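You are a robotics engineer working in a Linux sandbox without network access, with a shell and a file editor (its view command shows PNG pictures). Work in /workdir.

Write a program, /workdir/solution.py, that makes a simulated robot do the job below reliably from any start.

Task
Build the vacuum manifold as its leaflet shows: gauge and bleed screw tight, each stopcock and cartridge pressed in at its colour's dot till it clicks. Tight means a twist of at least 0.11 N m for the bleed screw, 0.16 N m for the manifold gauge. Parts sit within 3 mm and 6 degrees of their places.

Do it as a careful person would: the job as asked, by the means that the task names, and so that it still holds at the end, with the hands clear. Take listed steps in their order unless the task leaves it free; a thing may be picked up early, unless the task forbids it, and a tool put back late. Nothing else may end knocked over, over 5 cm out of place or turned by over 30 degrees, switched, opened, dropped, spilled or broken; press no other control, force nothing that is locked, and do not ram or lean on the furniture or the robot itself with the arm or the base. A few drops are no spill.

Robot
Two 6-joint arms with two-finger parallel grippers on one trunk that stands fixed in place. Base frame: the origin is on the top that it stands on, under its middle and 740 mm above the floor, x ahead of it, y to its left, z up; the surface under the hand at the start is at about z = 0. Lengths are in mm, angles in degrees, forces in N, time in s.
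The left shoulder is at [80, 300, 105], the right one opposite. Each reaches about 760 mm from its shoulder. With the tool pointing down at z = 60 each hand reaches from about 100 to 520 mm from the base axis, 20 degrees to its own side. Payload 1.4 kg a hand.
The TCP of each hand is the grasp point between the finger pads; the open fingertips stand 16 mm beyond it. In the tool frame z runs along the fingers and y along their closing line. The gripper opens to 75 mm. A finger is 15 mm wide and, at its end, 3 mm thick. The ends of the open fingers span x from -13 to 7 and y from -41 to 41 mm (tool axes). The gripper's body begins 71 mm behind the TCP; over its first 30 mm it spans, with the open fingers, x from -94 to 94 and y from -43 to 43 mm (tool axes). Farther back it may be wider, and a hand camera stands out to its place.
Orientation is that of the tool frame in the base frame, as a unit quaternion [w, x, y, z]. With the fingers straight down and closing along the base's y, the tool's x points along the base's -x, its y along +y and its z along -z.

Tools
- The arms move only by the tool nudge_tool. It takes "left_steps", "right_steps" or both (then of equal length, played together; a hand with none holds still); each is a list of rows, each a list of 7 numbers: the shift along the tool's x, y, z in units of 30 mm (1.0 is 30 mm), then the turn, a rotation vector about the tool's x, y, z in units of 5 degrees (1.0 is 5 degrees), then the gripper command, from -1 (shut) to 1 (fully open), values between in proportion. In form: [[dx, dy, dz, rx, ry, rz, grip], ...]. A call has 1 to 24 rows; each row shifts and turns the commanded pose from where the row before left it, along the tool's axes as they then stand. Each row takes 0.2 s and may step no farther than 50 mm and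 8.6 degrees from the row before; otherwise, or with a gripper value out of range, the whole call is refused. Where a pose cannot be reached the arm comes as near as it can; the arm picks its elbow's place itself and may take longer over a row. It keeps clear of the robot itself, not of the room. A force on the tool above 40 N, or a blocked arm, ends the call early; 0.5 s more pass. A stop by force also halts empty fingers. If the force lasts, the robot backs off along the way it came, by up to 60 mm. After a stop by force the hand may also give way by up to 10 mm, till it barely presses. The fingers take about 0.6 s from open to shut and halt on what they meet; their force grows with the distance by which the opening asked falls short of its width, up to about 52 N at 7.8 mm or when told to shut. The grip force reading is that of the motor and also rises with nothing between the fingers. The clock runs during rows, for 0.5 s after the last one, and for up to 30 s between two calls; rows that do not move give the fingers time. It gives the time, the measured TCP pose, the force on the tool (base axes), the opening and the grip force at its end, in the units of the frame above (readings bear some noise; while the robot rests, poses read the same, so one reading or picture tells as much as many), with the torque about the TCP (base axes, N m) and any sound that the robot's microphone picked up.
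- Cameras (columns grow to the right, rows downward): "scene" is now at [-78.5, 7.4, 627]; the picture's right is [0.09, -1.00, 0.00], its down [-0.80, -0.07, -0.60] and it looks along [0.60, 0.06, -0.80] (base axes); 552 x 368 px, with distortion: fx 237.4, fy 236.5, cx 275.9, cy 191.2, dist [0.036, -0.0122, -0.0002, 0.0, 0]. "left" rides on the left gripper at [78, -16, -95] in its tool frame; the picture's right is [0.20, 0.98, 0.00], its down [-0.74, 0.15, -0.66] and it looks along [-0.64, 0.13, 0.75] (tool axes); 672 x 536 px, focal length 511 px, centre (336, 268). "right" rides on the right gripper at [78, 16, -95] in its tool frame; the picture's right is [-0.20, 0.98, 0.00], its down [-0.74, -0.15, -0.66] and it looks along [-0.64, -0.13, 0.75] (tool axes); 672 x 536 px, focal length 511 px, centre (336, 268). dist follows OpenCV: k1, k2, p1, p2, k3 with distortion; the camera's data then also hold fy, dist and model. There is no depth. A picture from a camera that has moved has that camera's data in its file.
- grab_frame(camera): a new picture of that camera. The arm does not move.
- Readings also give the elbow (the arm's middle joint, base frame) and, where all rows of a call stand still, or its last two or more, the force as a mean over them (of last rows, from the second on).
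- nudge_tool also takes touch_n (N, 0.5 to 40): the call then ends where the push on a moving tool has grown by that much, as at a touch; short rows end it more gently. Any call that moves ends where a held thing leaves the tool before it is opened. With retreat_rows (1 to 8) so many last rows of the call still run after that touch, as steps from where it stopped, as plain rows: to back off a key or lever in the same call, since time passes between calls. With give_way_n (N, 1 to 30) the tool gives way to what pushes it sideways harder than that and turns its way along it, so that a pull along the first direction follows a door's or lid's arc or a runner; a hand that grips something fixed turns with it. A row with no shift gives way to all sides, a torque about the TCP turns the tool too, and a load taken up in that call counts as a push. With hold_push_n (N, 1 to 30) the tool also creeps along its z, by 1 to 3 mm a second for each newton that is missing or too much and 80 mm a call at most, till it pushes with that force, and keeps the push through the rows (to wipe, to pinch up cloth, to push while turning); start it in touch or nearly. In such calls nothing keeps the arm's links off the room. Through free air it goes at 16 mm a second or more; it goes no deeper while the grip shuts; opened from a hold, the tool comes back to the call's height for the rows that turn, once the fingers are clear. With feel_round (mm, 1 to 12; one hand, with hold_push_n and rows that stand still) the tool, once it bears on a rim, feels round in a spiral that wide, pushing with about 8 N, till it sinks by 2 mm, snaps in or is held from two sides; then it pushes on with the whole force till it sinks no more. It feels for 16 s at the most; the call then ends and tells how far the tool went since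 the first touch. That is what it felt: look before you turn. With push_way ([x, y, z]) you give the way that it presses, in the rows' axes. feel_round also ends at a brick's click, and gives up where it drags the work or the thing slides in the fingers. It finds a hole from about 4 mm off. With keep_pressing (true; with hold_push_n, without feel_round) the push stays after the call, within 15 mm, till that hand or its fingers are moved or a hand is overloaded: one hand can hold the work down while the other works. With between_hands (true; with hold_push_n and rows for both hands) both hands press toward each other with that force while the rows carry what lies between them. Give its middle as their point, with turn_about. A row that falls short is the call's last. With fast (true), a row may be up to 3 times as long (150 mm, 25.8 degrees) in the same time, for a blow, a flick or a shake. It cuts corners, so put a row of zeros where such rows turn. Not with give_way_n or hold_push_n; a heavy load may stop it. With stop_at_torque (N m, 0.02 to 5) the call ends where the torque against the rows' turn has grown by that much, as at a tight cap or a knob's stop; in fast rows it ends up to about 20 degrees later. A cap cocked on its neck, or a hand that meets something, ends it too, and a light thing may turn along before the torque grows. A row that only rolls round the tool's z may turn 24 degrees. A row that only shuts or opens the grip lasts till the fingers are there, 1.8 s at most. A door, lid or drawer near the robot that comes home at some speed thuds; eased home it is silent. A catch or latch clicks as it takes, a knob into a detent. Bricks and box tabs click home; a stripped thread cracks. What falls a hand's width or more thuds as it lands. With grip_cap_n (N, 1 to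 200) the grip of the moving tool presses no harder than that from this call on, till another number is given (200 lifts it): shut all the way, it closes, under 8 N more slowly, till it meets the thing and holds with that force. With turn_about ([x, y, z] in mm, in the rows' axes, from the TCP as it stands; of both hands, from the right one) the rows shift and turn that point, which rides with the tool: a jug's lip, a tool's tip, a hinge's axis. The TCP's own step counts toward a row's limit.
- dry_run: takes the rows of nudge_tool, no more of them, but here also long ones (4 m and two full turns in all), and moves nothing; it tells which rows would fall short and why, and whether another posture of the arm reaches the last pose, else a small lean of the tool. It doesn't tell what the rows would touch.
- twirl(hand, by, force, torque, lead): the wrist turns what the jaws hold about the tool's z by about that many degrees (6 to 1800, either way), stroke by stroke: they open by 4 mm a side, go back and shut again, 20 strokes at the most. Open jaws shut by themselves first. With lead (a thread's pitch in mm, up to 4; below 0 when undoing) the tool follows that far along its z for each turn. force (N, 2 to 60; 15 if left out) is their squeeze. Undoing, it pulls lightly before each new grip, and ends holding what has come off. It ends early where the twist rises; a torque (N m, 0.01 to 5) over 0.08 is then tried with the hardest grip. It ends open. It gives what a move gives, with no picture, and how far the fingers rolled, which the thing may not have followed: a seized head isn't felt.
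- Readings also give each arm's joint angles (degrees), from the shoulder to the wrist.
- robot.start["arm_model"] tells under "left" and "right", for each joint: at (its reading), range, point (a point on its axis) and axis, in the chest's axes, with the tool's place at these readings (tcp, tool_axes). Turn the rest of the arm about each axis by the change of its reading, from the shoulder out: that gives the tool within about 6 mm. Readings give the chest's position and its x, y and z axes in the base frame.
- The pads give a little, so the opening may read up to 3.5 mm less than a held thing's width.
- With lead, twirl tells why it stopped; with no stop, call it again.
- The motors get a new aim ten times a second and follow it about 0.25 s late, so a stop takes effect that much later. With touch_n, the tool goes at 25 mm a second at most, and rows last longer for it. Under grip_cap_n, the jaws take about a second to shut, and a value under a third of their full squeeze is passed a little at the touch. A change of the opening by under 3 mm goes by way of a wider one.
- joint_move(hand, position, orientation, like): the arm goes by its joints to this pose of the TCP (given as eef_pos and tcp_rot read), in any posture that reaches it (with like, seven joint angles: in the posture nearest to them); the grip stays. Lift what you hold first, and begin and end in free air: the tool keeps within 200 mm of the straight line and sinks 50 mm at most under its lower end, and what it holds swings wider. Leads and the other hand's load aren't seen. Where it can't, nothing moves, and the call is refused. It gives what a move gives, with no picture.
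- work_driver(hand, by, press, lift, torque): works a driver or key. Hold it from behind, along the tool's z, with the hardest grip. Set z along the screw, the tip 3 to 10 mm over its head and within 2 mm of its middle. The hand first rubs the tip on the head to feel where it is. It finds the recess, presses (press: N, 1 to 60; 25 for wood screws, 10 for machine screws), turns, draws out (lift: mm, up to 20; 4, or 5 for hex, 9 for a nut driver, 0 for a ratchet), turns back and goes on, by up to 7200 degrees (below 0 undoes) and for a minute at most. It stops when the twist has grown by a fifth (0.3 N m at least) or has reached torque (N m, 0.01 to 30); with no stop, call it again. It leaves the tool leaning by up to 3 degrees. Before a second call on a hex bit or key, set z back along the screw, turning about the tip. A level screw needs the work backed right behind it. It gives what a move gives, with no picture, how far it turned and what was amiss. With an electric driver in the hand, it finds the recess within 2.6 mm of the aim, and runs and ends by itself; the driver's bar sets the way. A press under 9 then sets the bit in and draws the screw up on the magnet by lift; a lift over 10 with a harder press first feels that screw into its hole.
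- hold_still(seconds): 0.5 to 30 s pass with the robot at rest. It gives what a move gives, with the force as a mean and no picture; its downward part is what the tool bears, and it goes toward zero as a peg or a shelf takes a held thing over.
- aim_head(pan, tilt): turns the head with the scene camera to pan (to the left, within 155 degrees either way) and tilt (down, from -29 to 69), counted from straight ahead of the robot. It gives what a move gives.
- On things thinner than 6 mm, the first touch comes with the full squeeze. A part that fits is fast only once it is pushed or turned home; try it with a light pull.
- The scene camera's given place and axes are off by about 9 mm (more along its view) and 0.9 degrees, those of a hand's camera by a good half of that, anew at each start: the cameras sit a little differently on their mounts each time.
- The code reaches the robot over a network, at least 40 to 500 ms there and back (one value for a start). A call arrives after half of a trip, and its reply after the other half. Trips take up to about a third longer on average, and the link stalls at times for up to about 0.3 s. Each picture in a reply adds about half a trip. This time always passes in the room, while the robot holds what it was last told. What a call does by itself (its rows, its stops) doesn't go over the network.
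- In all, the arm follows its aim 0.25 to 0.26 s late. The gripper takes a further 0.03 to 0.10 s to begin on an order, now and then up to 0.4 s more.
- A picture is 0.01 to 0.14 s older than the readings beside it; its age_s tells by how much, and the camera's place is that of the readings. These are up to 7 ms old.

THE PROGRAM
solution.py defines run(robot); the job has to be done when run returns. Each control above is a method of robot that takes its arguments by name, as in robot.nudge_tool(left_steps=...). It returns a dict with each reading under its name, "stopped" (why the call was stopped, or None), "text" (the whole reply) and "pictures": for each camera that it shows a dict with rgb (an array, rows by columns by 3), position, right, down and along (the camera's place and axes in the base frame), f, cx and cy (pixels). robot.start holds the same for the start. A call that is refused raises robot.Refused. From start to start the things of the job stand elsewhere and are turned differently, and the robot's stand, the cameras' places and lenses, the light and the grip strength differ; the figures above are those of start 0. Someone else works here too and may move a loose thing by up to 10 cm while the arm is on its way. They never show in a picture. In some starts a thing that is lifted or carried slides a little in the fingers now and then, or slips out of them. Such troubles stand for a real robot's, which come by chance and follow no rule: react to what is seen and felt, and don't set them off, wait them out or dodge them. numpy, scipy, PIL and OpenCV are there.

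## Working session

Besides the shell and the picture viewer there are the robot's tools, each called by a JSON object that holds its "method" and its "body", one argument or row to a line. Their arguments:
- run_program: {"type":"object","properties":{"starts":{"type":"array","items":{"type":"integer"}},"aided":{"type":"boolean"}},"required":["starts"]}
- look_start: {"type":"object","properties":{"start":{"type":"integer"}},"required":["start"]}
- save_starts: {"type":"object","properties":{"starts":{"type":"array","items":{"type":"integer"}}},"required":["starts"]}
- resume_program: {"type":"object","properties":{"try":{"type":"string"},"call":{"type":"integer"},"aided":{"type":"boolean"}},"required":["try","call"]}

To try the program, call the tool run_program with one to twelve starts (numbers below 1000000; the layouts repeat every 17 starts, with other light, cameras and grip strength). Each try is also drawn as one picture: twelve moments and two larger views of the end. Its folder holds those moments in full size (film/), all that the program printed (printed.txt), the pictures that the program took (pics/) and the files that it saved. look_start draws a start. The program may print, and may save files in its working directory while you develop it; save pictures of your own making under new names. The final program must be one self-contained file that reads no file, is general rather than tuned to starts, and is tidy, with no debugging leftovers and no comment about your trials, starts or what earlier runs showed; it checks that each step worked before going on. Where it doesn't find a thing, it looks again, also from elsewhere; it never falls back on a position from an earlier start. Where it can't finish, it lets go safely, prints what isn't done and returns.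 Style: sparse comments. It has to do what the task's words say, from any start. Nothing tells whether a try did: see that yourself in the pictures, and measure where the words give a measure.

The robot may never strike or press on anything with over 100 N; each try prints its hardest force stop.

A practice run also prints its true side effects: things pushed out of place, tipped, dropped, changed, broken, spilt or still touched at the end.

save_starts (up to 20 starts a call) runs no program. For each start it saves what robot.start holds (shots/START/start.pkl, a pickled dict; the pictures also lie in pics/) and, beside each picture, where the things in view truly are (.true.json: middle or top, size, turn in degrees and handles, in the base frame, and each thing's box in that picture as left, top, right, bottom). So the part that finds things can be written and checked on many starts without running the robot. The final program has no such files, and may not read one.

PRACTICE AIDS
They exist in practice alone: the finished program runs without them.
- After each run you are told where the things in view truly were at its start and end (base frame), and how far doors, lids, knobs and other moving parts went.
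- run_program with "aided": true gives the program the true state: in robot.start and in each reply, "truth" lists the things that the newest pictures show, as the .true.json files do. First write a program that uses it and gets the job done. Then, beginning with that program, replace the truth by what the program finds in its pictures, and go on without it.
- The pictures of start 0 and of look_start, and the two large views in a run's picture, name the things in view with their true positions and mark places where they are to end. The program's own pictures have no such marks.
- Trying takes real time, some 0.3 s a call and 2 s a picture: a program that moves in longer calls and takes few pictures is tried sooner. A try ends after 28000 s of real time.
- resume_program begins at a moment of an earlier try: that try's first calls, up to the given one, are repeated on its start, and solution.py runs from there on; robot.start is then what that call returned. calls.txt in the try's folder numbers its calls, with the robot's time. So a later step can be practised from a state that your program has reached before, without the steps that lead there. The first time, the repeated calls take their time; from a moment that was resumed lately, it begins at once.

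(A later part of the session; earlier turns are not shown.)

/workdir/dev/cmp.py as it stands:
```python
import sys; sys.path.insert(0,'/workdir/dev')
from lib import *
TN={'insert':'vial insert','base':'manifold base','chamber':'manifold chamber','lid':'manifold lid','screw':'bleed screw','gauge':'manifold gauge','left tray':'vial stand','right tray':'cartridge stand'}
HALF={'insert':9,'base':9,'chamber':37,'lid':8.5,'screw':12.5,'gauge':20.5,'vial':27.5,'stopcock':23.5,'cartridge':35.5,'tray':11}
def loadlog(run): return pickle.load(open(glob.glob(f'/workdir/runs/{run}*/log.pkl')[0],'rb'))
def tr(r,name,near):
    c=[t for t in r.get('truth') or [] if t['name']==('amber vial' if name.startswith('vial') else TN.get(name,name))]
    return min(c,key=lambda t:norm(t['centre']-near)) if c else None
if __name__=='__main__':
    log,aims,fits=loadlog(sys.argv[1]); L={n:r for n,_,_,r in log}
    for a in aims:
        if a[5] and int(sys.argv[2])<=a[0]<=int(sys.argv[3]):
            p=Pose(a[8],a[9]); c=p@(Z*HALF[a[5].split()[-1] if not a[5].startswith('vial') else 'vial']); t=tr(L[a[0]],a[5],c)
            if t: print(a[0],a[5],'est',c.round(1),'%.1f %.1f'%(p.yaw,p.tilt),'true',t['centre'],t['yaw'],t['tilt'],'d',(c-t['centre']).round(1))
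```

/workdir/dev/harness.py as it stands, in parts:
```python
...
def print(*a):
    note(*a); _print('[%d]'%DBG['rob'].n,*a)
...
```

{"method": "run_program", "body": {
  "starts": [0,1,3,4],
  "aided": true
}}

```text
start 0: the program ran to its end; ended at 591 s after 271 calls; force stops 0; side effects: vm bleed is still touched; picture: runs/015_start0/film.png
truly, at the start (base frame, mm): manifold base middle [305.0, -50.0, 9.0], turned -85.0 degrees; vial insert middle [210.0, -82.0, 9.0], turned -96.0 degrees; amber vial middle [286.0, 241.0, 32.0], turned -87.0 degrees; amber vial middle [289.0, 189.0, 32.0], turned -87.0 degrees; amber vial middle [334.0, 244.0, 32.0], turned -87.0 degrees; amber vial middle [336.0, 192.0, 32.0], turned -87.0 degrees; manifold chamber middle [515.0, 83.0, 37.0], turned -86.0 degrees; manifold lid middle [428.0, 7.0, 9.0], turned -89.0 degrees; bleed screw middle [222.0, 238.0, 26.0], turned -87.0 degrees; manifold gauge middle [225.0, 186.0, 33.0], turned -87.0 degrees; red stopcock middle [375.0, -288.0, 31.0], turned -114.0 degrees; yellow stopcock middle [295.0, -251.0, 31.0], turned -114.0 degrees; green stopcock middle [415.0, -306.0, 31.0], turned -114.0 degrees; blue stopcock middle [335.0, -270.0, 31.0], turned -114.0 degrees; red cartridge middle [319.0, -315.0, 40.0], turned -114.0 degrees; yellow cartridge middle [399.0, -351.0, 40.0], turned -114.0 degrees
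truly, at the end (base frame, mm): manifold base middle [336.0, 5.0, 9.0], turned -85.0 degrees; vial insert middle [333.0, 50.0, 20.0], turned -85.0 degrees; amber vial middle [335.0, 33.0, 39.0], turned -175.0 degrees; amber vial middle [337.0, -3.0, 39.0], turned -135.0 degrees; amber vial middle [329.0, 105.0, 39.0], turned -15.0 degrees; amber vial middle [331.0, 69.0, 39.0], turned -145.0 degrees; manifold chamber middle [336.0, 6.0, 48.0], turned -85.0 degrees; manifold lid middle [336.0, 6.0, 87.0], turned -85.0 degrees; bleed screw middle [221.0, 237.0, 83.0], turned -87.0 degrees; manifold gauge middle [225.0, 186.0, 34.0], turned -87.0 degrees; red stopcock middle [375.0, -288.0, 31.0], turned -114.0 degrees; yellow stopcock middle [295.0, -251.0, 31.0], turned -114.0 degrees; green stopcock middle [415.0, -306.0, 31.0], turned -114.0 degrees; blue stopcock middle [335.0, -270.0, 31.0], turned -114.0 degrees; red cartridge middle [319.0, -315.0, 40.0], turned -114.0 degrees; yellow cartridge middle [399.0, -351.0, 40.0], turned -114.0 degrees
[53] the base is not where it was; trying again
[60] the base has been moved by 63 mm
[264] the left arm cannot reach [342. -37. 144.]; trying again
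[266] the left arm cannot reach [342. -37. 144.]; trying again
[267] the left arm cannot reach [342. -37. 144.]; trying again
[268] the left arm cannot reach [342. -37. 144.]; trying again
[268] ENDED Trouble('the screw could not be fitted')

start 1: the program ran to its end; ended at 446 s after 221 calls; force stops 0; side effects: vm vial3 is still touched; picture: runs/015_start1/film.png
truly, at the start (base frame, mm): manifold base middle [295.0, -52.0, 9.0], turned -91.0 degrees; vial insert middle [185.0, -59.0, 9.0], turned -79.0 degrees; amber vial middle [280.0, 239.0, 32.0], turned -126.0 degrees; amber vial middle [250.0, 197.0, 32.0], turned -126.0 degrees; amber vial middle [319.0, 211.0, 32.0], turned -126.0 degrees; amber vial middle [289.0, 169.0, 32.0], turned -126.0 degrees; manifold chamber middle [499.0, -116.0, 37.0], turned -91.0 degrees; manifold lid middle [395.0, -51.0, 9.0], turned -86.0 degrees; bleed screw middle [228.0, 276.0, 26.0], turned -126.0 degrees; manifold gauge middle [198.0, 234.0, 33.0], turned -126.0 degrees; red stopcock middle [345.0, -290.0, 31.0], turned -102.0 degrees; yellow stopcock middle [259.0, -271.0, 31.0], turned -102.0 degrees; green stopcock middle [387.0, -299.0, 31.0], turned -102.0 degrees; blue stopcock middle [302.0, -280.0, 31.0], turned -102.0 degrees; red cartridge middle [296.0, -328.0, 40.0], turned -102.0 degrees; yellow cartridge middle [382.0, -347.0, 40.0], turned -102.0 degrees
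truly, at the end (base frame, mm): manifold base middle [295.0, -52.0, 9.0], turned -91.0 degrees; vial insert middle [296.0, -7.0, 20.0], turned -91.0 degrees; amber vial middle [296.0, -25.0, 39.0], turned 179.0 degrees; amber vial middle [296.0, -61.0, 39.0], turned -161.0 degrees; amber vial middle [319.0, 211.0, 32.0], turned -126.0 degrees; amber vial middle [297.0, 14.0, 71.0], turned -51.0 degrees; manifold chamber middle [499.0, -116.0, 37.0], turned -91.0 degrees; manifold lid middle [395.0, -51.0, 9.0], turned -86.0 degrees; bleed screw middle [228.0, 276.0, 26.0], turned -126.0 degrees; manifold gauge middle [198.0, 234.0, 34.0], turned -126.0 degrees; red stopcock middle [345.0, -290.0, 31.0], turned -102.0 degrees; yellow stopcock middle [259.0, -271.0, 31.0], turned -102.0 degrees; green stopcock middle [387.0, -299.0, 31.0], turned -102.0 degrees; blue stopcock middle [302.0, -280.0, 31.0], turned -102.0 degrees; red cartridge middle [296.0, -328.0, 40.0], turned -102.0 degrees; yellow cartridge middle [382.0, -347.0, 40.0], turned -102.0 degrees
[152] the vial 3 does not go home; trying again
[170] the vial 3 does not go home; trying again
[192] the vial 3 does not go home; trying again
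[214] the vial 3 does not go home; trying again
[217] ENDED Trouble('the vial 3 could not be fitted')

start 3: the program ran to its end; ended at 1179 s after 545 calls; force stops 0; side effects: vm yellow tube is still touched; picture: runs/015_start3/film.png
truly, at the start (base frame, mm): manifold base middle [297.0, 13.0, 9.0], turned -89.0 degrees; vial insert middle [170.0, -12.0, 9.0], turned -85.0 degrees; amber vial middle [330.0, 324.0, 32.0], turned -63.0 degrees; amber vial middle [354.0, 277.0, 32.0], turned -63.0 degrees; amber vial middle [373.0, 345.0, 32.0], turned -63.0 degrees; amber vial middle [397.0, 299.0, 32.0], turned -63.0 degrees; manifold chamber middle [504.0, 15.0, 37.0], turned -87.0 degrees; manifold lid middle [405.0, 11.0, 9.0], turned -98.0 degrees; bleed screw middle [273.0, 295.0, 26.0], turned -63.0 degrees; manifold gauge middle [297.0, 248.0, 33.0], turned -63.0 degrees; red stopcock middle [317.0, -232.0, 31.0], turned -75.0 degrees; yellow stopcock middle [232.0, -255.0, 31.0], turned -75.0 degrees; green stopcock middle [359.0, -221.0, 31.0], turned -75.0 degrees; blue stopcock middle [274.0, -244.0, 31.0], turned -75.0 degrees; red cartridge middle [291.0, -289.0, 40.0], turned -75.0 degrees; yellow cartridge middle [376.0, -266.0, 40.0], turned -75.0 degrees
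truly, at the end (base frame, mm): manifold base middle [297.0, 13.0, 9.0], turned -89.0 degrees; vial insert middle [297.0, 58.0, 20.0], turned -89.0 degrees; amber vial middle [298.0, 39.0, 39.0], turned -179.0 degrees; amber vial middle [299.0, 3.0, 39.0], turned -139.0 degrees; amber vial middle [296.0, 112.0, 39.0], turned -19.0 degrees; manifold chamber middle [297.0, 12.0, 48.0], turned -89.0 degrees; manifold lid middle [297.0, 12.0, 87.0], turned -89.0 degrees; bleed screw middle [297.0, -37.0, 99.0], turned -51.0 degrees; manifold gauge middle [298.0, -86.0, 107.0], turned -96.0 degrees; red stopcock middle [291.0, 111.0, 98.0], turned -89.0 degrees; yellow stopcock middle [291.0, 74.0, 98.0], turned -74.0 degrees; green stopcock middle [292.0, 39.0, 98.0], turned -89.0 degrees; blue stopcock middle [292.0, 3.0, 98.0], turned -87.0 degrees; red cartridge middle [295.0, 111.0, 148.0], turned -10.0 degrees; yellow cartridge middle [376.0, -266.0, 109.0], turned -75.0 degrees; green cartridge middle [248.0, -300.0, 40.0], turned -75.0 degrees
[538] the right arm cannot reach [292.  76. 197.]; trying again
[540] the right arm cannot reach [292.  76. 197.]; trying again
[541] the right arm cannot reach [292.  76. 197.]; trying again
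[542] the right arm cannot reach [292.  76. 197.]; trying again
[542] ENDED Trouble('the yellow cartridge could not be fitted')

start 4: the program ran to its end; ended at 1220 s after 491 calls; force stops 0; side effects: vm green tap is still touched; picture: runs/015_start4/film.png
truly, at the start (base frame, mm): manifold base middle [305.0, -53.0, 9.0], turned -87.0 degrees; vial insert middle [197.0, -2.0, 9.0], turned -93.0 degrees; amber vial middle [358.0, 229.0, 32.0], turned -85.0 degrees; amber vial middle [362.0, 177.0, 32.0], turned -85.0 degrees; amber vial middle [406.0, 232.0, 32.0], turned -85.0 degrees; amber vial middle [410.0, 181.0, 32.0], turned -85.0 degrees; manifold chamber middle [520.0, -112.0, 37.0], turned -93.0 degrees; manifold lid middle [412.0, -8.0, 9.0], turned -93.0 degrees; bleed screw middle [294.0, 223.0, 26.0], turned -85.0 degrees; manifold gauge middle [299.0, 172.0, 33.0], turned -85.0 degrees; red stopcock middle [331.0, -252.0, 31.0], turned -75.0 degrees; yellow stopcock middle [246.0, -275.0, 31.0], turned -75.0 degrees; green stopcock middle [373.0, -240.0, 31.0], turned -75.0 degrees; blue stopcock middle [288.0, -263.0, 31.0], turned -75.0 degrees; red cartridge middle [305.0, -309.0, 40.0], turned -75.0 degrees; yellow cartridge middle [390.0, -285.0, 40.0], turned -75.0 degrees
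truly, at the end (base frame, mm): manifold base middle [305.0, -53.0, 9.0], turned -87.0 degrees; vial insert middle [303.0, -8.0, 20.0], turned -87.0 degrees; amber vial middle [306.0, -61.0, 39.0], turned -126.0 degrees; manifold chamber middle [305.0, -53.0, 48.0], turned -87.0 degrees; manifold lid middle [305.0, -53.0, 87.0], turned -87.0 degrees; bleed screw middle [308.0, -101.0, 99.0], turned -67.0 degrees; manifold gauge middle [311.0, -150.0, 107.0], turned -103.0 degrees; red stopcock middle [294.0, 46.0, 98.0], turned -86.0 degrees; yellow stopcock middle [297.0, 9.0, 98.0], turned -75.0 degrees; green stopcock middle [300.0, -27.0, 146.0], turned -86.0 degrees; blue stopcock middle [288.0, -263.0, 31.0], turned -75.0 degrees; red cartridge middle [305.0, -309.0, 40.0], turned -75.0 degrees; yellow cartridge middle [390.0, -285.0, 40.0], turned -75.0 degrees; green cartridge middle [263.0, -320.0, 40.0], turned -75.0 degrees; blue cartridge middle [348.0, -297.0, 40.0], turned -75.0 degrees; white wiper roller middle [406.0, 387.0, 33.0], turned -90.0 degrees
[464] the green stopcock cannot be made out in the hand; trying again
[469] the green stopcock cannot be made out in the hand; trying again
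[474] the green stopcock cannot be made out in the hand; trying again
[485] the green stopcock cannot be made out in the hand; trying again
[488] ENDED Trouble('the green stopcock could not be fitted')
```

```bash
cd /workdir; cut -c1-190 runs/015_start3/notes.txt | sed -n 1,400p | grep -v "^  \[[0-9]*\] <" | head -150
```

```text
== insert call 37 260s cpu 80
  [38] plan left cost 11 [-3.   0.  25.5] [ 0.  0. -1.]
  [44] before grip [-0.4 -1.1 -0.7 -0.   0.1  0. ]
  [47] in hand [-0.6  0.  -1.4  0.1  0.2  0.2] 31.3
  [52] hover [ 0.2 -0.7  0.5  0.2 -0.   0.2] [-1.6, 1.1, -1.1] 
  [54] down [-3.  -2.2  6.6 -0.4  0.2  0.4] [0.0, -0.8, 4.7] 
  [55] pressed 3.5 [-2.8 -2.4  6.5 -0.5  0.2  0.4] [-0.7, 0.0, 1.8] 
  [58] pic 58 insert 0.90 n125 s48 BAD
  [58] hover [ 0.7 -0.7 -1.5 -0.4 -0.6  0.1] [1.0, -2.0, 0.1] 
  [60] down [ 1.   0.5  0.4  0.5  0.1 -0.3] [-0.5, 0.2, -0.1] 
  [61] pressed 4 [ 0.9  0.3 -0.1  0.3 -0.  -0.2] [0.2, -2.0, 3.9] 
  [65] left at [ 0.2  0.1  0.4  0.2  0.2 -0.1] True
== vial 1 call 65 349s cpu 90
  [66] plan left cost 10 [-0. -3. 49.] [ 0.  0. -1.]
  [72] before grip [-0.4 -0.  -0.9 -0.2  0.2  0.2]
  [75] in hand [-0.1  0.1 -1.6 -0.2 -0.4  0.1] 16.6
  [81] hover [ 0.2 -1.2 20.1  0.5  0.5 -0.3] [2.2, -1.6, 1.2] 
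  [83] hover [-0.3 -2.  20.2  0.4  0.7 -0.1] [-0.5, -1.2, 0.3] 
  [85] hover [ 0.1 -1.2 21.9  0.6  0.7 -0.2] [0.9, -0.2, 0.8] 
  [87] hover [-0.8 -0.9 20.8  0.6  0.8  0. ] [0.9, -1.5, 1.2] 
  [88] down [ 0.1 -0.6 13.7 -0.6 -0.4 -0. ] [0.9, -0.6, -0.7] 
  [90] pressed 4 [ 0.   0.9  0.2 -0.  -0.2  0. ] [-0.7, 1.7, 2.5] 
  [94] left at [-0.   0.5  0.4 -0.4 -0.  -0. ] True
== vial 2 call 94 439s cpu 99
  [95] plan left cost 13 [-0. -3. 49.] [ 0.  0. -1.]
  [101] before grip [-0.1  0.3 -1.   0.  -0.   0.3]
  [104] in hand [-0.  -0.2 -1.7 -0.5 -0.3  0.3] 16.9
  [110] hover [ 0.8 -1.7 21.1  0.6  0.2 -0.2] [0.6, -1.7, 0.1] 
  [112] hover [ 0.7 -1.1 20.8  0.4  0.4 -0.1] [0.4, -1.7, 0.6] 
  [114] hover [ 0.3 -2.1 19.1  0.3  0.5 -0.3] [0.6, -0.7, -0.7] 
  [116] hover [-0.  -2.  20.3  0.5  0.8  0. ] [0.6, -0.9, 0.7] 
  [117] down [ 0.4  0.  14.2 -0.8 -0.6 -0.3] [1.1, -0.7, 1.0] 
  [119] pressed 4 [-0.3  0.5  0.5 -0.1 -0.1  0.2] [1.5, -0.4, 4.3] 
  [123] left at [-0.2 -0.2  0.2 -0.3 -0.2  0. ] True
== vial 3 call 123 523s cpu 108
  [124] plan left cost 12 [-1.5 -2.6 49. ] [ 0.  0. -1.]
  [130] before grip [ 0.1  0.3 -0.3 -0.2  0.1 -0.1]
  [133] in hand [ 0.4  0.6 -1.1 -0.4  1.  -0.1] 16.7
  [139] hover [ 0.8 -1.2 18.7  0.4  0.3 -0.3] [0.5, -0.7, 0.8] 
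  [141] hover [-0.2 -1.8 18.6  0.2  1.  -0.2] [-0.2, -0.9, -0.2] 
  [143] hover [-0.1 -1.7 20.9  0.3  0.7 -0.2] [1.9, -1.1, -0.5] 
  [145] hover [ 0.2 -1.5 22.4  0.9  0.7 -0. ] [0.5, -1.8, 0.9] 
  [146] down [-0.3 -0.8 13.2 -0.9 -0.5 -0.1] [-1.3, -0.2, 0.7] 
  [148] pressed 4 [ 0.7  0.3  0.2 -0.1 -0.2  0.2] [0.1, -1.4, 5.5] 
  [152] left at [ 0.1 -0.1  0.2 -0.1  0.1  0. ] True
== vial 4 call 152 615s cpu 117
  [153] plan left cost 12 [-0.8 -2.9 49. ] [ 0.  0. -1.]
  [159] before grip [-0.5 -0.4  0.1 -0.1  0.1  0.5]
  [162] in hand [-0.1 -0.7 -1.5 -0.7  1.2  0.6] 16.5
  [162] route 27 2.5
  [168] hover [ 0.3 -0.1 20.9  0.6  1.  -0.1] [1.3, -0.3, -0.3] 
  [169] down [-0.9 -0.8 13.2 -0.8 -0.4  0. ] [-0.1, -0.2, 1.2] 
  [171] pressed 4 [-2.3 -0.1 -0.6 -0.2  0.3  0.1] [-0.8, 0.3, 3.3] 
  [175] left at [ 0.4 -0.3  1.1  0.3 -0.3  0. ] True
== chamber call 175 688s cpu 126
  [176] plan left cost 28 [-6.6  0.  70.4] [ 0.5  0.  -0.9]
  [185] before grip [ 0.4  0.3  0.  -0.  -0.   0.1]
  [188] in hand [-0.8  0.   0.5  0.2 -0.1  0.3] 57.6
  [188] route 145 -11.9
  [192] pic 192 lid 0.57 n50 s4 BAD
  [197] pic 197 base 0.47 n13 s0 BAD
  [198] pic 198 lid 0.58 n155 s4 BAD
  [198] hover [ 0.5 -0.9 -1.   0.2  0.2 -0.2] [-1.1, 1.1, -2.9] 
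  [200] down [-0.9  1.3  0.5 -0.3 -0.2  0.1] [-0.5, 0.5, -2.8] 
  [201] pressed 4 [-1.8  1.  -0.2 -0.1  0.2  0.2] [1.1, -0.7, -0.3] 
  [205] left at [-0.6  0.6  0.1  0.  -0.1  0.1] True
== lid call 205 783s cpu 143
  [206] plan right cost 17 [ 4.1 -0.  25.5] [-0.1  0.  -1. ]
  [208] route 33 -1.0
  [214] before grip [ 0.1  0.6 -0.1 -0.2 -0.4  0.1]
  [217] in hand [-0.8  0.2 -0.8  0.  -0.4  0.2] 57.8
  [217] route 84 -0.4
  [220] pic 220 chamber 0.00 n0 s0 BAD; chamber 0.00 n0 s0 BAD; chamber 0.00 n0 s0 BAD
  [225] pic 225 chamber 0.00 n0 s0 BAD; chamber 0.00 n0 s0 BAD; chamber 0.00 n0 s0 BAD
  [227] hover [-0.1  0.1 -1.8 -0.2 -0.1  0.1] [0.2, 0.6, -1.9] 
  [229] down [ 0.4  0.7  0.3 -0.3  0.1 -0.1] [1.1, 1.6, 0.0] 
  [230] pressed 4 [ 0.4  0.3 -0.9 -0.2  0.  -0. ] [0.9, 0.1, -0.2] 
  [234] left at [ 0.4  0.4 -0.   0.   0.1 -0. ] True
== screw call 234 878s cpu 155
  [235] plan left cost 16 [-4.3  0.  28.9] [ 0.2  0.  -1. ]
  [243] before grip [ 0.1  0.2 -0.9 -0.  -0.   0.2]
  [246] in hand [ 0.3  0.1 -1.5 -0.1  1.6  0.2] 20.3
  [246] route 52 2.5
  [252] hover [1.8 0.9 4.3 0.6 0.4 0.1] [0.0, -2.1, 0.7] 
  [254] hover [ 0.1 -1.3  5.   0.3  0.7 -0.3] [1.2, -1.1, 0.4] 
  [256] hover [-0.2 -1.3  6.2  0.5  0.8 -0.2] [0.0, -0.8, 1.1] 
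  [258] hover [-0.8 -1.4  3.3  0.5  0.8 -0. ] [0.5, -2.3, -0.5] 
  [259] down [-0.2 -1.4  1.1 -0.5 -0.2 -0.3] [0.8, -2.5, 2.4] 
  [260] pressed 4 [-0.5 -1.5  0.2 -0.4 -0.  -0.1] [-0.9, -0.5, 3.6] 
  [264] left at [ 0.1 -0.   0.2  0.   0.   0. ] True
  [276] stroke (20.8, 13.2) 103.0 [0.0, 0.0, 0.03] [-3.6  2.4  0.3  0.5  0.  -3.8]
  [278] stroke (21.1, 17.0) 103.3 [0.03, -0.01, 0.05] [-4.5  4.   0.5  0.6  0.1 -3.5]
  [280] stroke (21.0, 16.3) 102.9 [-0.13, 0.05, 0.04] [-4.1  2.4  0.1  0.7 -0.1 -3.8]
  [282] stroke (21.1, 16.4) 103.2 [-0.1, 0.01, 0.06] [-4.6  3.9  0.1  0.8  0.1 -3.6]
  [284] stroke (21.0, 12.0) 102.9 [0.01, 0.03, 0.04] [-4.1  2.7  0.6  0.6  0.2 -3.8]
  [286] stroke (21.0, 11.7) 103.1 [-0.2, 0.05, 0.0] [-3.8  2.8  0.7  0.6  0.  -3.8]
  [288] stroke (21.0, 11.7) 103.0 [-0.05, 0.0, 0.03] [-3.9  2.4  0.7  0.6 -0.  -3.8]
  [290] stroke (21.0, 11.6) 103.4 [-0.14, 0.1, 0.05] [-3.8  2.9  0.8  0.5 -0.1 -3.6]
  [292] stroke (21.2, 11.7) 102.9 [-0.17, 0.05, 0.07] [-3.4  1.8  0.4  0.6 -0.  -3.9]
  [294] stroke (21.3, 12.1) 70.6 [-0.06, 0.02, -0.2] [-5.   1.  -0.1  0.3  0.3 -3.5]
  [300] twist 20.6 18.0 [0.02, -0.01, 0.01] 
  [301] twist 35.0 34.0 [-0.02, -0.02, -0.02] 
  [302] twist 49.9 50.0 [0.02, -0.02, 0.02] 
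  [303] twist 65.0 66.0 [-0.03, -0.02, 0.0] 
  [304] hold 2.0 [-0.02, 0.02, 0.02] 
  [305] hold 2.2 [-0.02, -0.01, 0.0] 
  [306] hold 1.9 [0.01, 0.0, 0.0] 
  [311] left at [ 0.   0.3  0.1 -0.1  0.  -0. ] True
== gauge call 311 1279s cpu 169
  [312] plan left cost 16 [-3.9 -3.9 39.5] [ 0.2  0.2 -0.9]
  [322] before grip [ 0.3  0.2  0.7 -0.1 -0.1  0.1]
  [325] in hand [-0.4 -0.4  0.6  0.1 -0.   0.2] 40.9
  [325] route 43 -1.2
  [331] hover [-0.7 -1.1  5.2  0.4  0.8  0.2] [1.0, -1.0, 0.1] 
  [333] hover [-0.4 -1.3  3.8  0.5  0.9 -0.2] [1.1, -2.5, 0.0] 
  [335] hover [-0.2 -1.5  3.9  0.5  1.1 -0.2] [1.3, -1.6, -0.4] 
  [337] hover [-1.4 -0.8  4.5  0.5  1.2 -0. ] [0.6, -1.2, -0.7] 
  [338] down [-0.4  0.7  0.7 -0.7 -0.6 -0.1] [1.6, -2.3, -0.5] 
  [339] pressed 4 [-0.5 -0.1 -0.7 -0.6 -0.2 -0.2] [-0.3, 0.9, 2.9] 
  [343] left at [-0.2  0.2  0.   0.2 -0.4  0. ] True
  [355] stroke (41.1, 16.4) 102.0 [0.08, -0.01, 0.07] [-4.2  1.9 -3.5 -0.1 -0.1 -4.4]
  [357] stroke (41.1, 11.5) 101.9 [0.03, 0.05, 0.03] [-4.8  3.2 -4.1  0.1  0.  -4.2]
  [359] stroke (41.2, 16.9) 102.3 [-0.13, -0.09, 0.06] [-4.5  3.1 -4.1 -0.  -0.1 -4.2]
  [361] stroke (41.3, 16.1) 102.3 [-0.21, 0.05, 0.06] [-4.9  3.4 -4.2  0.3  0.  -4.3]
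  [363] stroke (41.3, 16.4) 70.1 [-0.18, 0.05, -0.25] [-3.4  0.8 -4.3  0.1 -0.2 -4.2]
  [369] twist 20.6 17.9 [-0.01, 0.04, 0.0] 
  [370] twist 34.8 33.9 [-0.03, -0.03, 0.0] 
  [371] twist 49.6 49.9 [-0.01, 0.03, 0.02] 
  [372] twist 64.7 65.9 [0.0, 0.01, 0.06] 
  [373] hold 2.1 [0.0, 0.0, 0.02] 
  [374] hold 2.0 [0.01, -0.01, 0.0] 
  [375] hold 1.8 [0.05, -0.01, 0.0] 
  [380] left at [ 0.3 -0.2  0.   0.1  0.2 -0. ] True
== red stopcock call 380 1600s cpu 182
  [381] plan right cost 25 [ 0.9 -6.3 44.7] [-0.1  0.5 -0.9]
  [389] before grip [ 0.5 -0.4 -0.1  0.1  0.  -0. ]
  [392] in hand [ 0.2 -0.7 -0.2  1.1  0.1  0. ] 12.3
  [398] hover [ 1.5  0.7 22.5 -0.8  0.1 -0.4] [-0.2, 1.9, 1.2] 
  [400] hover [ 1.5  1.2 22.  -1.2  0.1 -0.4] [0.7, 1.9, 1.1] 
  [402] hover [ 1.3  0.6 18.7 -1.2  0.1 -0.5] [1.0, -0.2, 1.1] 
  [404] hover [ 1.   1.5 20.5 -1.  -0.2 -0.4] [1.3, 2.0, 1.0] 
  [405] down [ 0.5  0.1 15.7  0.4 -0.4  0. ] [0.6, 1.8, 1.0] 
  [407] pressed 13 [ 1.3 -2.5 -3.1 -0.6 -0.5  0.2] [-2.1, -1.5, 11.6] heard: snap
  [411] left at [ 0.  -0.2  0.2  0.1  0.  -0.7] True
== yellow stopcock call 411 1722s cpu 190
  [412] plan right cost 35 [ 4.3 -3.6 52. ] [-0.3  0.2 -0.9]
  [415] pic 415 lid 0.46 n63 s5 BAD; chamber 0.62 n40 s192 BAD
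  [418] before grip [-0.2  0.3 -1.1 -0.  -0.1 -0.3]
  [421] pic 421 lid 0.54 n86 s6 BAD; chamber 0.64 n29 s150 BAD
  [421] in hand [-1.3  0.8 -1.8  0.1 -0.8 -0.7] 11.9
```

```bash
cd /workdir; cut -c1-190 runs/015_start3/notes.txt | awk '/^== yellow stopcock/{f=1} f' | tail -n +7 | grep -v hover | head -70;  echo; grep -n "<" runs/015_start3/notes.txt | cut -c1-250 | awk -F'>' '{print $2}' | sed 's/[0-9.]\+/N/g' | sort | uniq -c | sort -rn | head
```

```text
  [421] route 51 2.5
  [434] down [ 0.7 -0.4 16.3  0.6 -0.5 -0. ] [1.2, 1.9, 0.1] 
  [436] <nudge_tool> heard: snap
  [436] pressed 13 [ 1.3 -1.4 -3.5  0.  -0.6  0.1] [1.0, -0.8, 13.6] heard: snap
  [440] left at [ 0.2 -0.2 -0.  -0.  -0.1  3.5] True
== green stopcock call 440 1834s cpu 201
  [441] plan right cost 22 [-0.  -5.6 45.5] [ 0.   0.3 -0.9]
  [449] before grip [-0.  -0.1 -1.4 -0.2  0.   0.1]
  [452] in hand [-0.  -0.1 -1.3 -0.7 -0.1 -0. ] 12.5
  [452] route 36 -0.3
  [463] down [ 0.2 -0.7 16.9  0.5 -0.6 -0.1] [0.7, 0.9, -0.1] 
  [465] <nudge_tool> heard: snap
  [465] pressed 13 [ 0.5 -2.  -2.9 -0.2 -0.3  0.2] [-1.0, -0.4, 11.9] heard: snap
  [469] left at [-0.2  0.  -0.1 -0.1  0.4  3. ] True
== blue stopcock call 469 1901s cpu 208
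  [470] plan right cost 17 [-0.  -4.3 46.4] [ 0.   0.2 -1. ]
  [470] route 64 1.0
  [476] before grip [ 0.4  0.3 -0.6  0.3  0.   0. ]
  [479] in hand [ 0.  -0.1 -0.5  0.6 -0.2 -0.1] 12.7
  [479] route 62 2.5
  [492] down [ 0.4 -0.4 15.3  0.6 -0.6  0.1] [2.0, 1.6, 0.7] 
  [494] <nudge_tool> heard: snap
  [494] pressed 13 [ 0.5 -0.6 -2.4  0.  -0.5  0.2] [1.7, 0.1, 13.3] heard: snap
  [498] left at [-0.2 -0.  -0.   0.1  0.3  4.7] True
== red cartridge call 498 1985s cpu 218
  [499] plan right cost 23 [-1.7 -6.2 55.7] [ 0.1  0.5 -0.9]
  [505] before grip [ 0.9 -0.3 -0.2 -0.1 -0.  -0.3]
  [508] in hand [ 0.  -0.  -0.4 -0.9 -0.4 -0.7] 18.2
  [519] down [ 0.4  0.5  6.9  0.9  0.1 -0.3] [0.7, 1.2, 0.3] 
  [520] pressed 3.5 [ 0.7  0.6  5.4  0.4 -0.4 -0.1] [-0.1, -1.1, 0.5] 
  [522] <nudge_tool> heard: snap
  [522] pressed 13 [ 1.8 -0.9 -2.9 -0.1 -1.   0. ] [1.8, 0.5, 10.4] heard: snap
  [526] left at [ 0.4 -0.1 -0.1  0.   0.  -0. ] True
== yellow cartridge call 526 2095s cpu 228
  [527] plan right cost 20 [-1.4 -5.4 56.5] [ 0.1  0.3 -0.9]
  [535] before grip [ 0.4  0.   0.4 -0.1 -0.1 -0.2]
  [538] in hand [ 0.6  1.5  0.2 -3.8  0.6 -0.4] 18.3
  [538] the right arm cannot reach [292.  76. 197.]; trying again
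  [540] the right arm cannot reach [292.  76. 197.]; trying again
  [541] the right arm cannot reach [292.  76. 197.]; trying again
  [542] the right arm cannot reach [292.  76. 197.]; trying again
  [542] Traceback (most recent call last):
  File "solution.py", line 1758, in run
    job.do(step)
    ~~~~~~^^^^^^
  File "solution.py", line 1665, in do
    raise Trouble(f'the {step.part} could not be fitted')
<run_path>.Trouble: the yellow cartridge could not be fitted

  [542] ENDED Trouble('the yellow cartridge could not be fitted')
== end call 545 2148s cpu 241

      5  heard: snap
      2  stopped in row N (right hand): the torque grew by the amount asked; the commanded pose is now the measured one
      1 NTrouble: the yellow cartridge could not be fitted
      1  right hand out of reach, approached as far as the arm can: row N (row N: joint N at its end (N is at the shoulder); short by N mm and N degrees)
```

View /workdir/runs/015_start3/film.png

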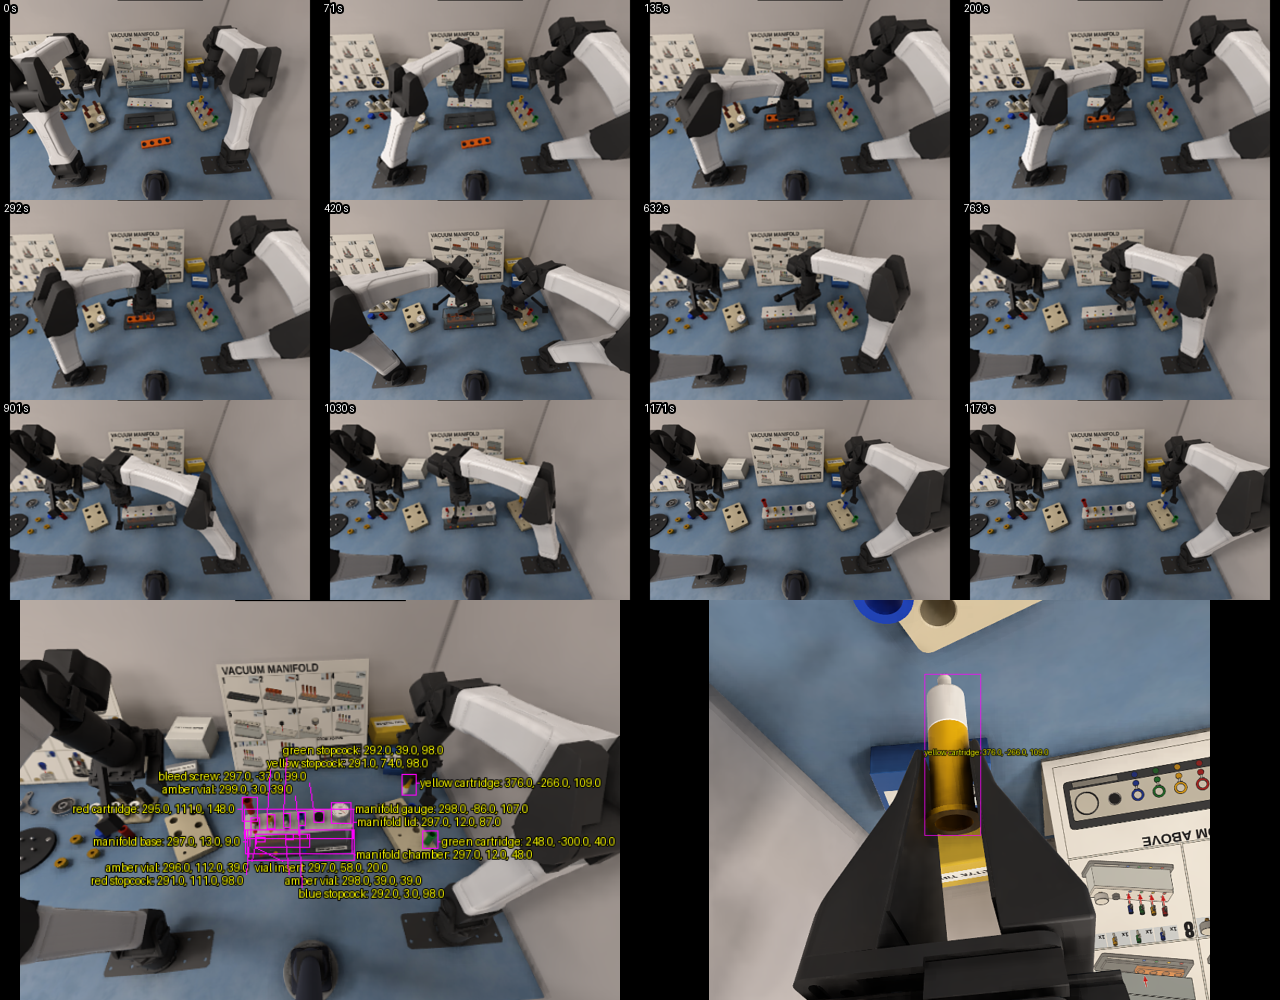

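```bash
cd /workdir; cat > dev/l8.py <<'E'
import sys; sys.path.insert(0,'/workdir/dev')
from cmp import *
log,aims,fits=loadlog(sys.argv[1]); side=sys.argv[4]; name=sys.argv[5] if sys.argv[5:] else None
A={a[0]:a for a in aims if a[1]==side}
for n,nm,k,r in log:
    if int(sys.argv[2])<=n<=int(sys.argv[3]):
        t=[t for t in r.get('truth') or [] if t['name']==name]
        a=A.get(n)
        print(n,nm[:5],'t%.1f'%r['t'] if 't' in r else '',{x:y for x,y in k.items() if 'steps' not in x and x not in('position','orientation','like','hand')},len(k.get(side+'_steps',[])),
          *(['q6 %.1f aim %.1f'%(a[3][5],a[2][5]),'w',r[side+'_gripper_width'],r[side+'_gripper_force'],'F',a[4][:3],'Tz',a[4][5]] if a else []),*[(x['centre'],x['yaw']) for x in t])
E
python dev/l8.py 015_start3 266 311 right 'bleed screw'; grep -n "stroke\|twist\|hold " runs/015_start4/notes.txt | cut -c1-150
```

```text
266 joint t544.5 {} 0 ([298.0, -36.0, 105.0], -59.0)
267 nudge t547.8 {} 13 q6 2.6 aim 2.5 w 39.7 0.1 F [-1.1 -1.7 -0.2] Tz -0.04 ([298.0, -36.0, 105.0], -59.0)
268 joint t548.7 {} 0 q6 2.6 aim 2.5 w 39.7 0.1 F [-1.5 -1.6 -1.1] Tz -0.03 ([298.0, -36.0, 105.0], -59.0)
269 grab_  {'camera': 'right'} 0 ([298.0, -36.0, 105.0], -59.0)
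270 nudge t552.9 {} 13 q6 3.1 aim 3.1 w 39.7 0.1 F [-1.  -0.6 -0.2] Tz -0.01 ([298.0, -36.0, 105.0], -59.0)
271 grab_  {'camera': 'right'} 0 ([298.0, -36.0, 105.0], -59.0)
272 nudge t555.6 {} 5 q6 3.0 aim 2.4 w 39.7 0.1 F [ 0.  -0.3  0.3] Tz -0.01 ([298.0, -36.0, 105.0], -59.0)
273 nudge t556.6 {} 2 q6 2.5 aim 2.2 w 39.7 0.0 F [0.2 1.5 0. ] Tz -0.02 ([298.0, -36.0, 105.0], -59.0)
274 nudge t557.7 {} 2 q6 2.7 aim 3.0 w 39.7 0.0 F [-0.6  0.3 -0.3] Tz 0.02 ([298.0, -36.0, 105.0], -59.0)
275 nudge t561.0 {} 10 q6 -102.4 aim -110.0 w 20.8 13.2 F [1.7 1.3 0. ] Tz 0.0 ([298.0, -35.0, 105.0], -59.0)
276 nudge t564.7 {'stop_at_torque': 0.12} 11 q6 103.0 aim 110.0 w 20.8 13.8 F [ 0.6 -0.4 -0.3] Tz 0.03 ([297.0, -36.0, 104.0], 82.0)
277 nudge t569.1 {} 15 q6 -102.4 aim -110.0 w 21.1 17.0 F [1.8 3.  1.4] Tz -0.03 ([297.0, -35.0, 104.0], 83.0)
278 nudge t573.1 {'stop_at_torque': 0.12} 11 q6 103.3 aim 110.0 w 21.1 16.7 F [ 1.8  1.4 -2.4] Tz 0.05 ([297.0, -36.0, 104.0], -136.0)
279 nudge t577.5 {} 15 q6 -102.2 aim -110.0 w 21.0 16.3 F [0.8 2.5 1.5] Tz -0.04 ([298.0, -35.0, 103.0], -137.0)
280 nudge t581.6 {'stop_at_torque': 0.12} 11 q6 102.9 aim 110.0 w 21.0 16.0 F [2.7 2.5 1.6] Tz 0.04 ([297.0, -36.0, 103.0], 5.0)
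281 nudge t585.9 {} 15 q6 -102.2 aim -110.0 w 21.1 16.4 F [0.3 0.  0.8] Tz 0.01 ([297.0, -35.0, 103.0], 5.0)
282 nudge t589.8 {'stop_at_torque': 0.12} 11 q6 103.2 aim 110.0 w 20.9 16.2 F [ 2.4  3.1 -0.4] Tz 0.06 ([297.0, -36.0, 102.0], 147.0)
283 nudge t594.1 {} 15 q6 -102.5 aim -110.0 w 21.0 12.0 F [ 1.   0.7 -0.4] Tz -0.03 ([298.0, -35.0, 102.0], 146.0)
284 nudge t598.3 {'stop_at_torque': 0.12} 11 q6 102.9 aim 110.0 w 20.8 16.7 F [-0.6  0.2 -1. ] Tz 0.04 ([297.0, -36.0, 102.0], -73.0)
285 nudge t603.0 {} 15 q6 -102.2 aim -110.0 w 21.0 11.7 F [1.3 0.7 1. ] Tz 0.01 ([297.0, -35.0, 102.0], -74.0)
286 nudge t606.7 {'stop_at_torque': 0.12} 11 q6 103.1 aim 110.0 w 21.0 15.4 F [1.7 2.8 1.1] Tz 0.0 ([297.0, -36.0, 101.0], 67.0)
287 nudge t611.0 {} 15 q6 -102.3 aim -110.0 w 21.0 11.7 F [ 1.   1.7 -0.5] Tz -0.03 ([298.0, -35.0, 101.0], 67.0)
288 nudge t615.1 {'stop_at_torque': 0.12} 11 q6 103.0 aim 110.0 w 21.0 11.8 F [ 0.3 -0.1 -0.5] Tz 0.03 ([297.0, -36.0, 101.0], -151.0)
289 nudge t619.5 {} 15 q6 -102.0 aim -110.0 w 21.0 11.6 F [-0.1  1.2 -0.4] Tz -0.04 ([297.0, -36.0, 100.0], -151.0)
290 nudge t623.1 {'stop_at_torque': 0.12} 11 q6 103.4 aim 110.0 w 21.0 11.2 F [1.3 2.4 1.8] Tz 0.05 ([297.0, -36.0, 100.0], -9.0)
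291 nudge t627.5 {} 15 q6 -102.2 aim -110.0 w 21.2 11.7 F [-0.1  0.5 -1.1] Tz 0.0 ([298.0, -35.0, 100.0], -9.0)
292 nudge t631.7 {'stop_at_torque': 0.12} 11 q6 102.9 aim 110.0 w 21.1 16.1 F [2.2 2.3 1.3] Tz 0.07 ([297.0, -36.0, 99.0], 132.0)
293 nudge t636.2 {} 15 q6 -102.3 aim -110.0 w 21.3 12.1 F [ 1.4  0.  -0.3] Tz -0.04 ([298.0, -35.0, 99.0], 132.0)
294 nudge t639.8 {'stop_at_torque': 0.12} 11 q6 70.6 aim 110.0 w 20.8 15.7 F [-3.5  0.2 -2.7] Tz -0.2 ([299.0, -37.0, 99.0], -50.0)
295 nudge t641.9 {} 6 q6 5.6 aim 0.0 w 34.1 0.1 F [-1.9 -1.9 -1.3] Tz -0.03 ([299.0, -37.0, 99.0], -50.0)
296 nudge t644.9 {} 12 q6 7.0 aim 2.3 w 34.1 0.1 F [-0.8 -2.3 -0.8] Tz 0.0 ([298.0, -35.0, 99.0], -50.0)
297 nudge t646.0 {} 24 q6 8.2 aim 2.0 w 34.1 0.2 F [-1.7 -2.6 -0.6] Tz 0.01 ([298.0, -35.0, 99.0], -50.0)
298 nudge t651.3 {} 23 q6 6.9 aim 2.0 w 34.1 0.2 F [1.4 2.6 1.4] Tz -0.09 ([298.0, -36.0, 99.0], -50.0)
299 nudge t652.7 {} 3 q6 6.9 aim 2.0 w 0.0 44.1 F [ 1.4  0.5 -0.8] Tz 0.0 ([298.0, -36.0, 99.0], -50.0)
300 nudge t657.4 {'stop_at_torque': 0.33} 20 q6 20.6 aim 18.0 w 0.0 44.2 F [0.8 1.9 1.1] Tz 0.01 ([298.0, -36.0, 99.0], -50.0)
301 nudge t662.0 {'stop_at_torque': 0.33} 20 q6 35.0 aim 34.0 w 0.0 44.1 F [1.2 1.6 0.2] Tz -0.02 ([298.0, -36.0, 99.0], -50.0)
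302 nudge t666.9 {'stop_at_torque': 0.33} 21 q6 49.9 aim 50.0 w 0.0 43.9 F [1.1 1.7 2.2] Tz 0.02 ([298.0, -36.0, 99.0], -50.0)
303 nudge t671.7 {'stop_at_torque': 0.33} 21 q6 65.0 aim 66.0 w 0.0 43.4 F [0.9 1.3 2.5] Tz 0.0 ([298.0, -36.0, 99.0], -50.0)
304 nudge t673.0 {} 3 q6 67.0 aim 68.4 w 0.0 44.1 F [1.  2.4 1.4] Tz 0.02 ([298.0, -36.0, 99.0], -50.0)
305 nudge t674.0 {} 2 q6 69.2 aim 70.4 w 0.0 43.7 F [-0.1  0.1  0.6] Tz 0.0 ([298.0, -36.0, 99.0], -50.0)
306 nudge t675.0 {} 2 q6 71.1 aim 72.6 w 0.0 44.1 F [0.5 1.1 1.8] Tz 0.0 ([298.0, -36.0, 99.0], -50.0)
307 nudge t675.9 {} 1 q6 70.6 aim 71.1 w 0.0 43.7 F [-0.4 -0.3 -0.2] Tz 0.01 ([298.0, -36.0, 99.0], -50.0)
308 nudge t677.5 {} 3 q6 70.7 aim 71.1 w 40.2 0.0 F [ 0.7  1.2 -0.2] Tz -0.04 ([298.0, -37.0, 99.0], -50.0)
309 nudge t683.1 {} 24 q6 16.3 aim 2.7 w 40.2 0.0 F [2.  2.4 1.1] Tz -0.05 ([299.0, -37.0, 99.0], -50.0)
310 nudge t685.4 {} 8 q6 2.3 aim 2.7 w 40.2 0.1 F [0.7 2.8 0.2] Tz -0.02 ([299.0, -37.0, 99.0], -50.0)
311 grab_  {'camera': 'right'} 0 ([299.0, -37.0, 99.0], -50.0)
99:  [288] stroke (20.8, 20.1) 101.9 [-0.05, 0.06, 0.07] [-2.3  1.3 -1.8 -1.1  0.1 -5.3]
100:  [290] stroke (20.8, 20.5) 101.7 [-0.04, 0.02, 0.06] [-2.7  1.8 -2.3 -1.3  0.2 -5.1]
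101:  [292] stroke (21.2, 20.3) 101.8 [-0.05, 0.06, 0.1] [-2.9  2.2 -1.3 -1.   0.2 -5.1]
102:  [294] stroke (21.1, 20.1) 102.1 [0.02, 0.04, 0.08] [-2.8  1.8 -1.5 -1.2  0.3 -5.2]
103:  [296] stroke (21.0, 20.0) 101.9 [-0.06, 0.04, 0.08] [-2.8  2.2 -1.9 -1.   0.2 -5.1]
104:  [298] stroke (20.7, 20.1) 102.0 [0.0, -0.01, 0.06] [-2.2  1.4 -1.4 -1.1  0.3 -5.3]
105:  [300] stroke (20.7, 20.4) 101.8 [0.06, 0.0, 0.0] [-2.9  1.8 -1.7 -1.   0.2 -5.2]
106:  [302] stroke (21.0, 20.7) 102.1 [0.0, 0.09, 0.03] [-3.   2.4 -1.4 -0.9  0.3 -5.2]
107:  [304] stroke (21.1, 20.4) 101.8 [-0.11, 0.07, 0.07] [-2.9  2.1 -1.9 -0.9  0.2 -5.2]
109:  [306] stroke (20.9, 20.0) 36.3 [-0.03, -0.05, -0.16] [-2.7 -0.1 -1.9 -0.9  0.4 -2.2]
111:  [311] twist 12.1 12.1 [0.2, 0.1, -0.08] 
112:  [312] hold 1.0 [0.2, 0.08, 0.3] 
113:  [313] hold 0.2 [0.15, 0.13, 0.34] 
114:  [314] hold 0.2 [0.21, 0.09, 0.41] 
138:  [370] stroke (40.3, 15.9) 101.3 [-0.01, 0.02, 0.06] [-1.9  1.1 -1.9 -1.1  0.5 -6. ]
139:  [372] stroke (41.4, 20.6) 101.2 [-0.09, 0.04, 0.05] [-1.4  2.4 -1.4 -0.7  0.4 -6. ]
140:  [374] stroke (41.3, 20.3) 101.4 [-0.07, 0.05, 0.07] [-1.7  1.4 -1.3 -0.7  0.4 -6.1]
141:  [376] stroke (40.7, 19.5) 101.0 [0.07, -0.1, 0.05] [-1.7  3.1 -0.9 -0.6  0.3 -5.9]
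143:  [378] stroke (40.8, 15.5) 70.8 [-0.16, 0.08, -0.27] [-1.   0.1 -0.9 -0.6  0.1 -5.9]
144:  [384] twist 19.3 17.0 [0.03, 0.01, 0.0] 
145:  [385] twist 33.7 33.0 [0.04, 0.03, 0.02] 
146:  [386] twist 48.0 49.0 [-0.01, 0.05, 0.04] 
147:  [387] twist 63.0 65.0 [-0.05, -0.02, -0.02] 
148:  [388] hold 1.0 [0.03, 0.02, 0.06] 
149:  [389] hold 1.1 [-0.01, 0.05, 0.01] 
150:  [390] hold 0.9 [0.02, -0.02, 0.0] 
```

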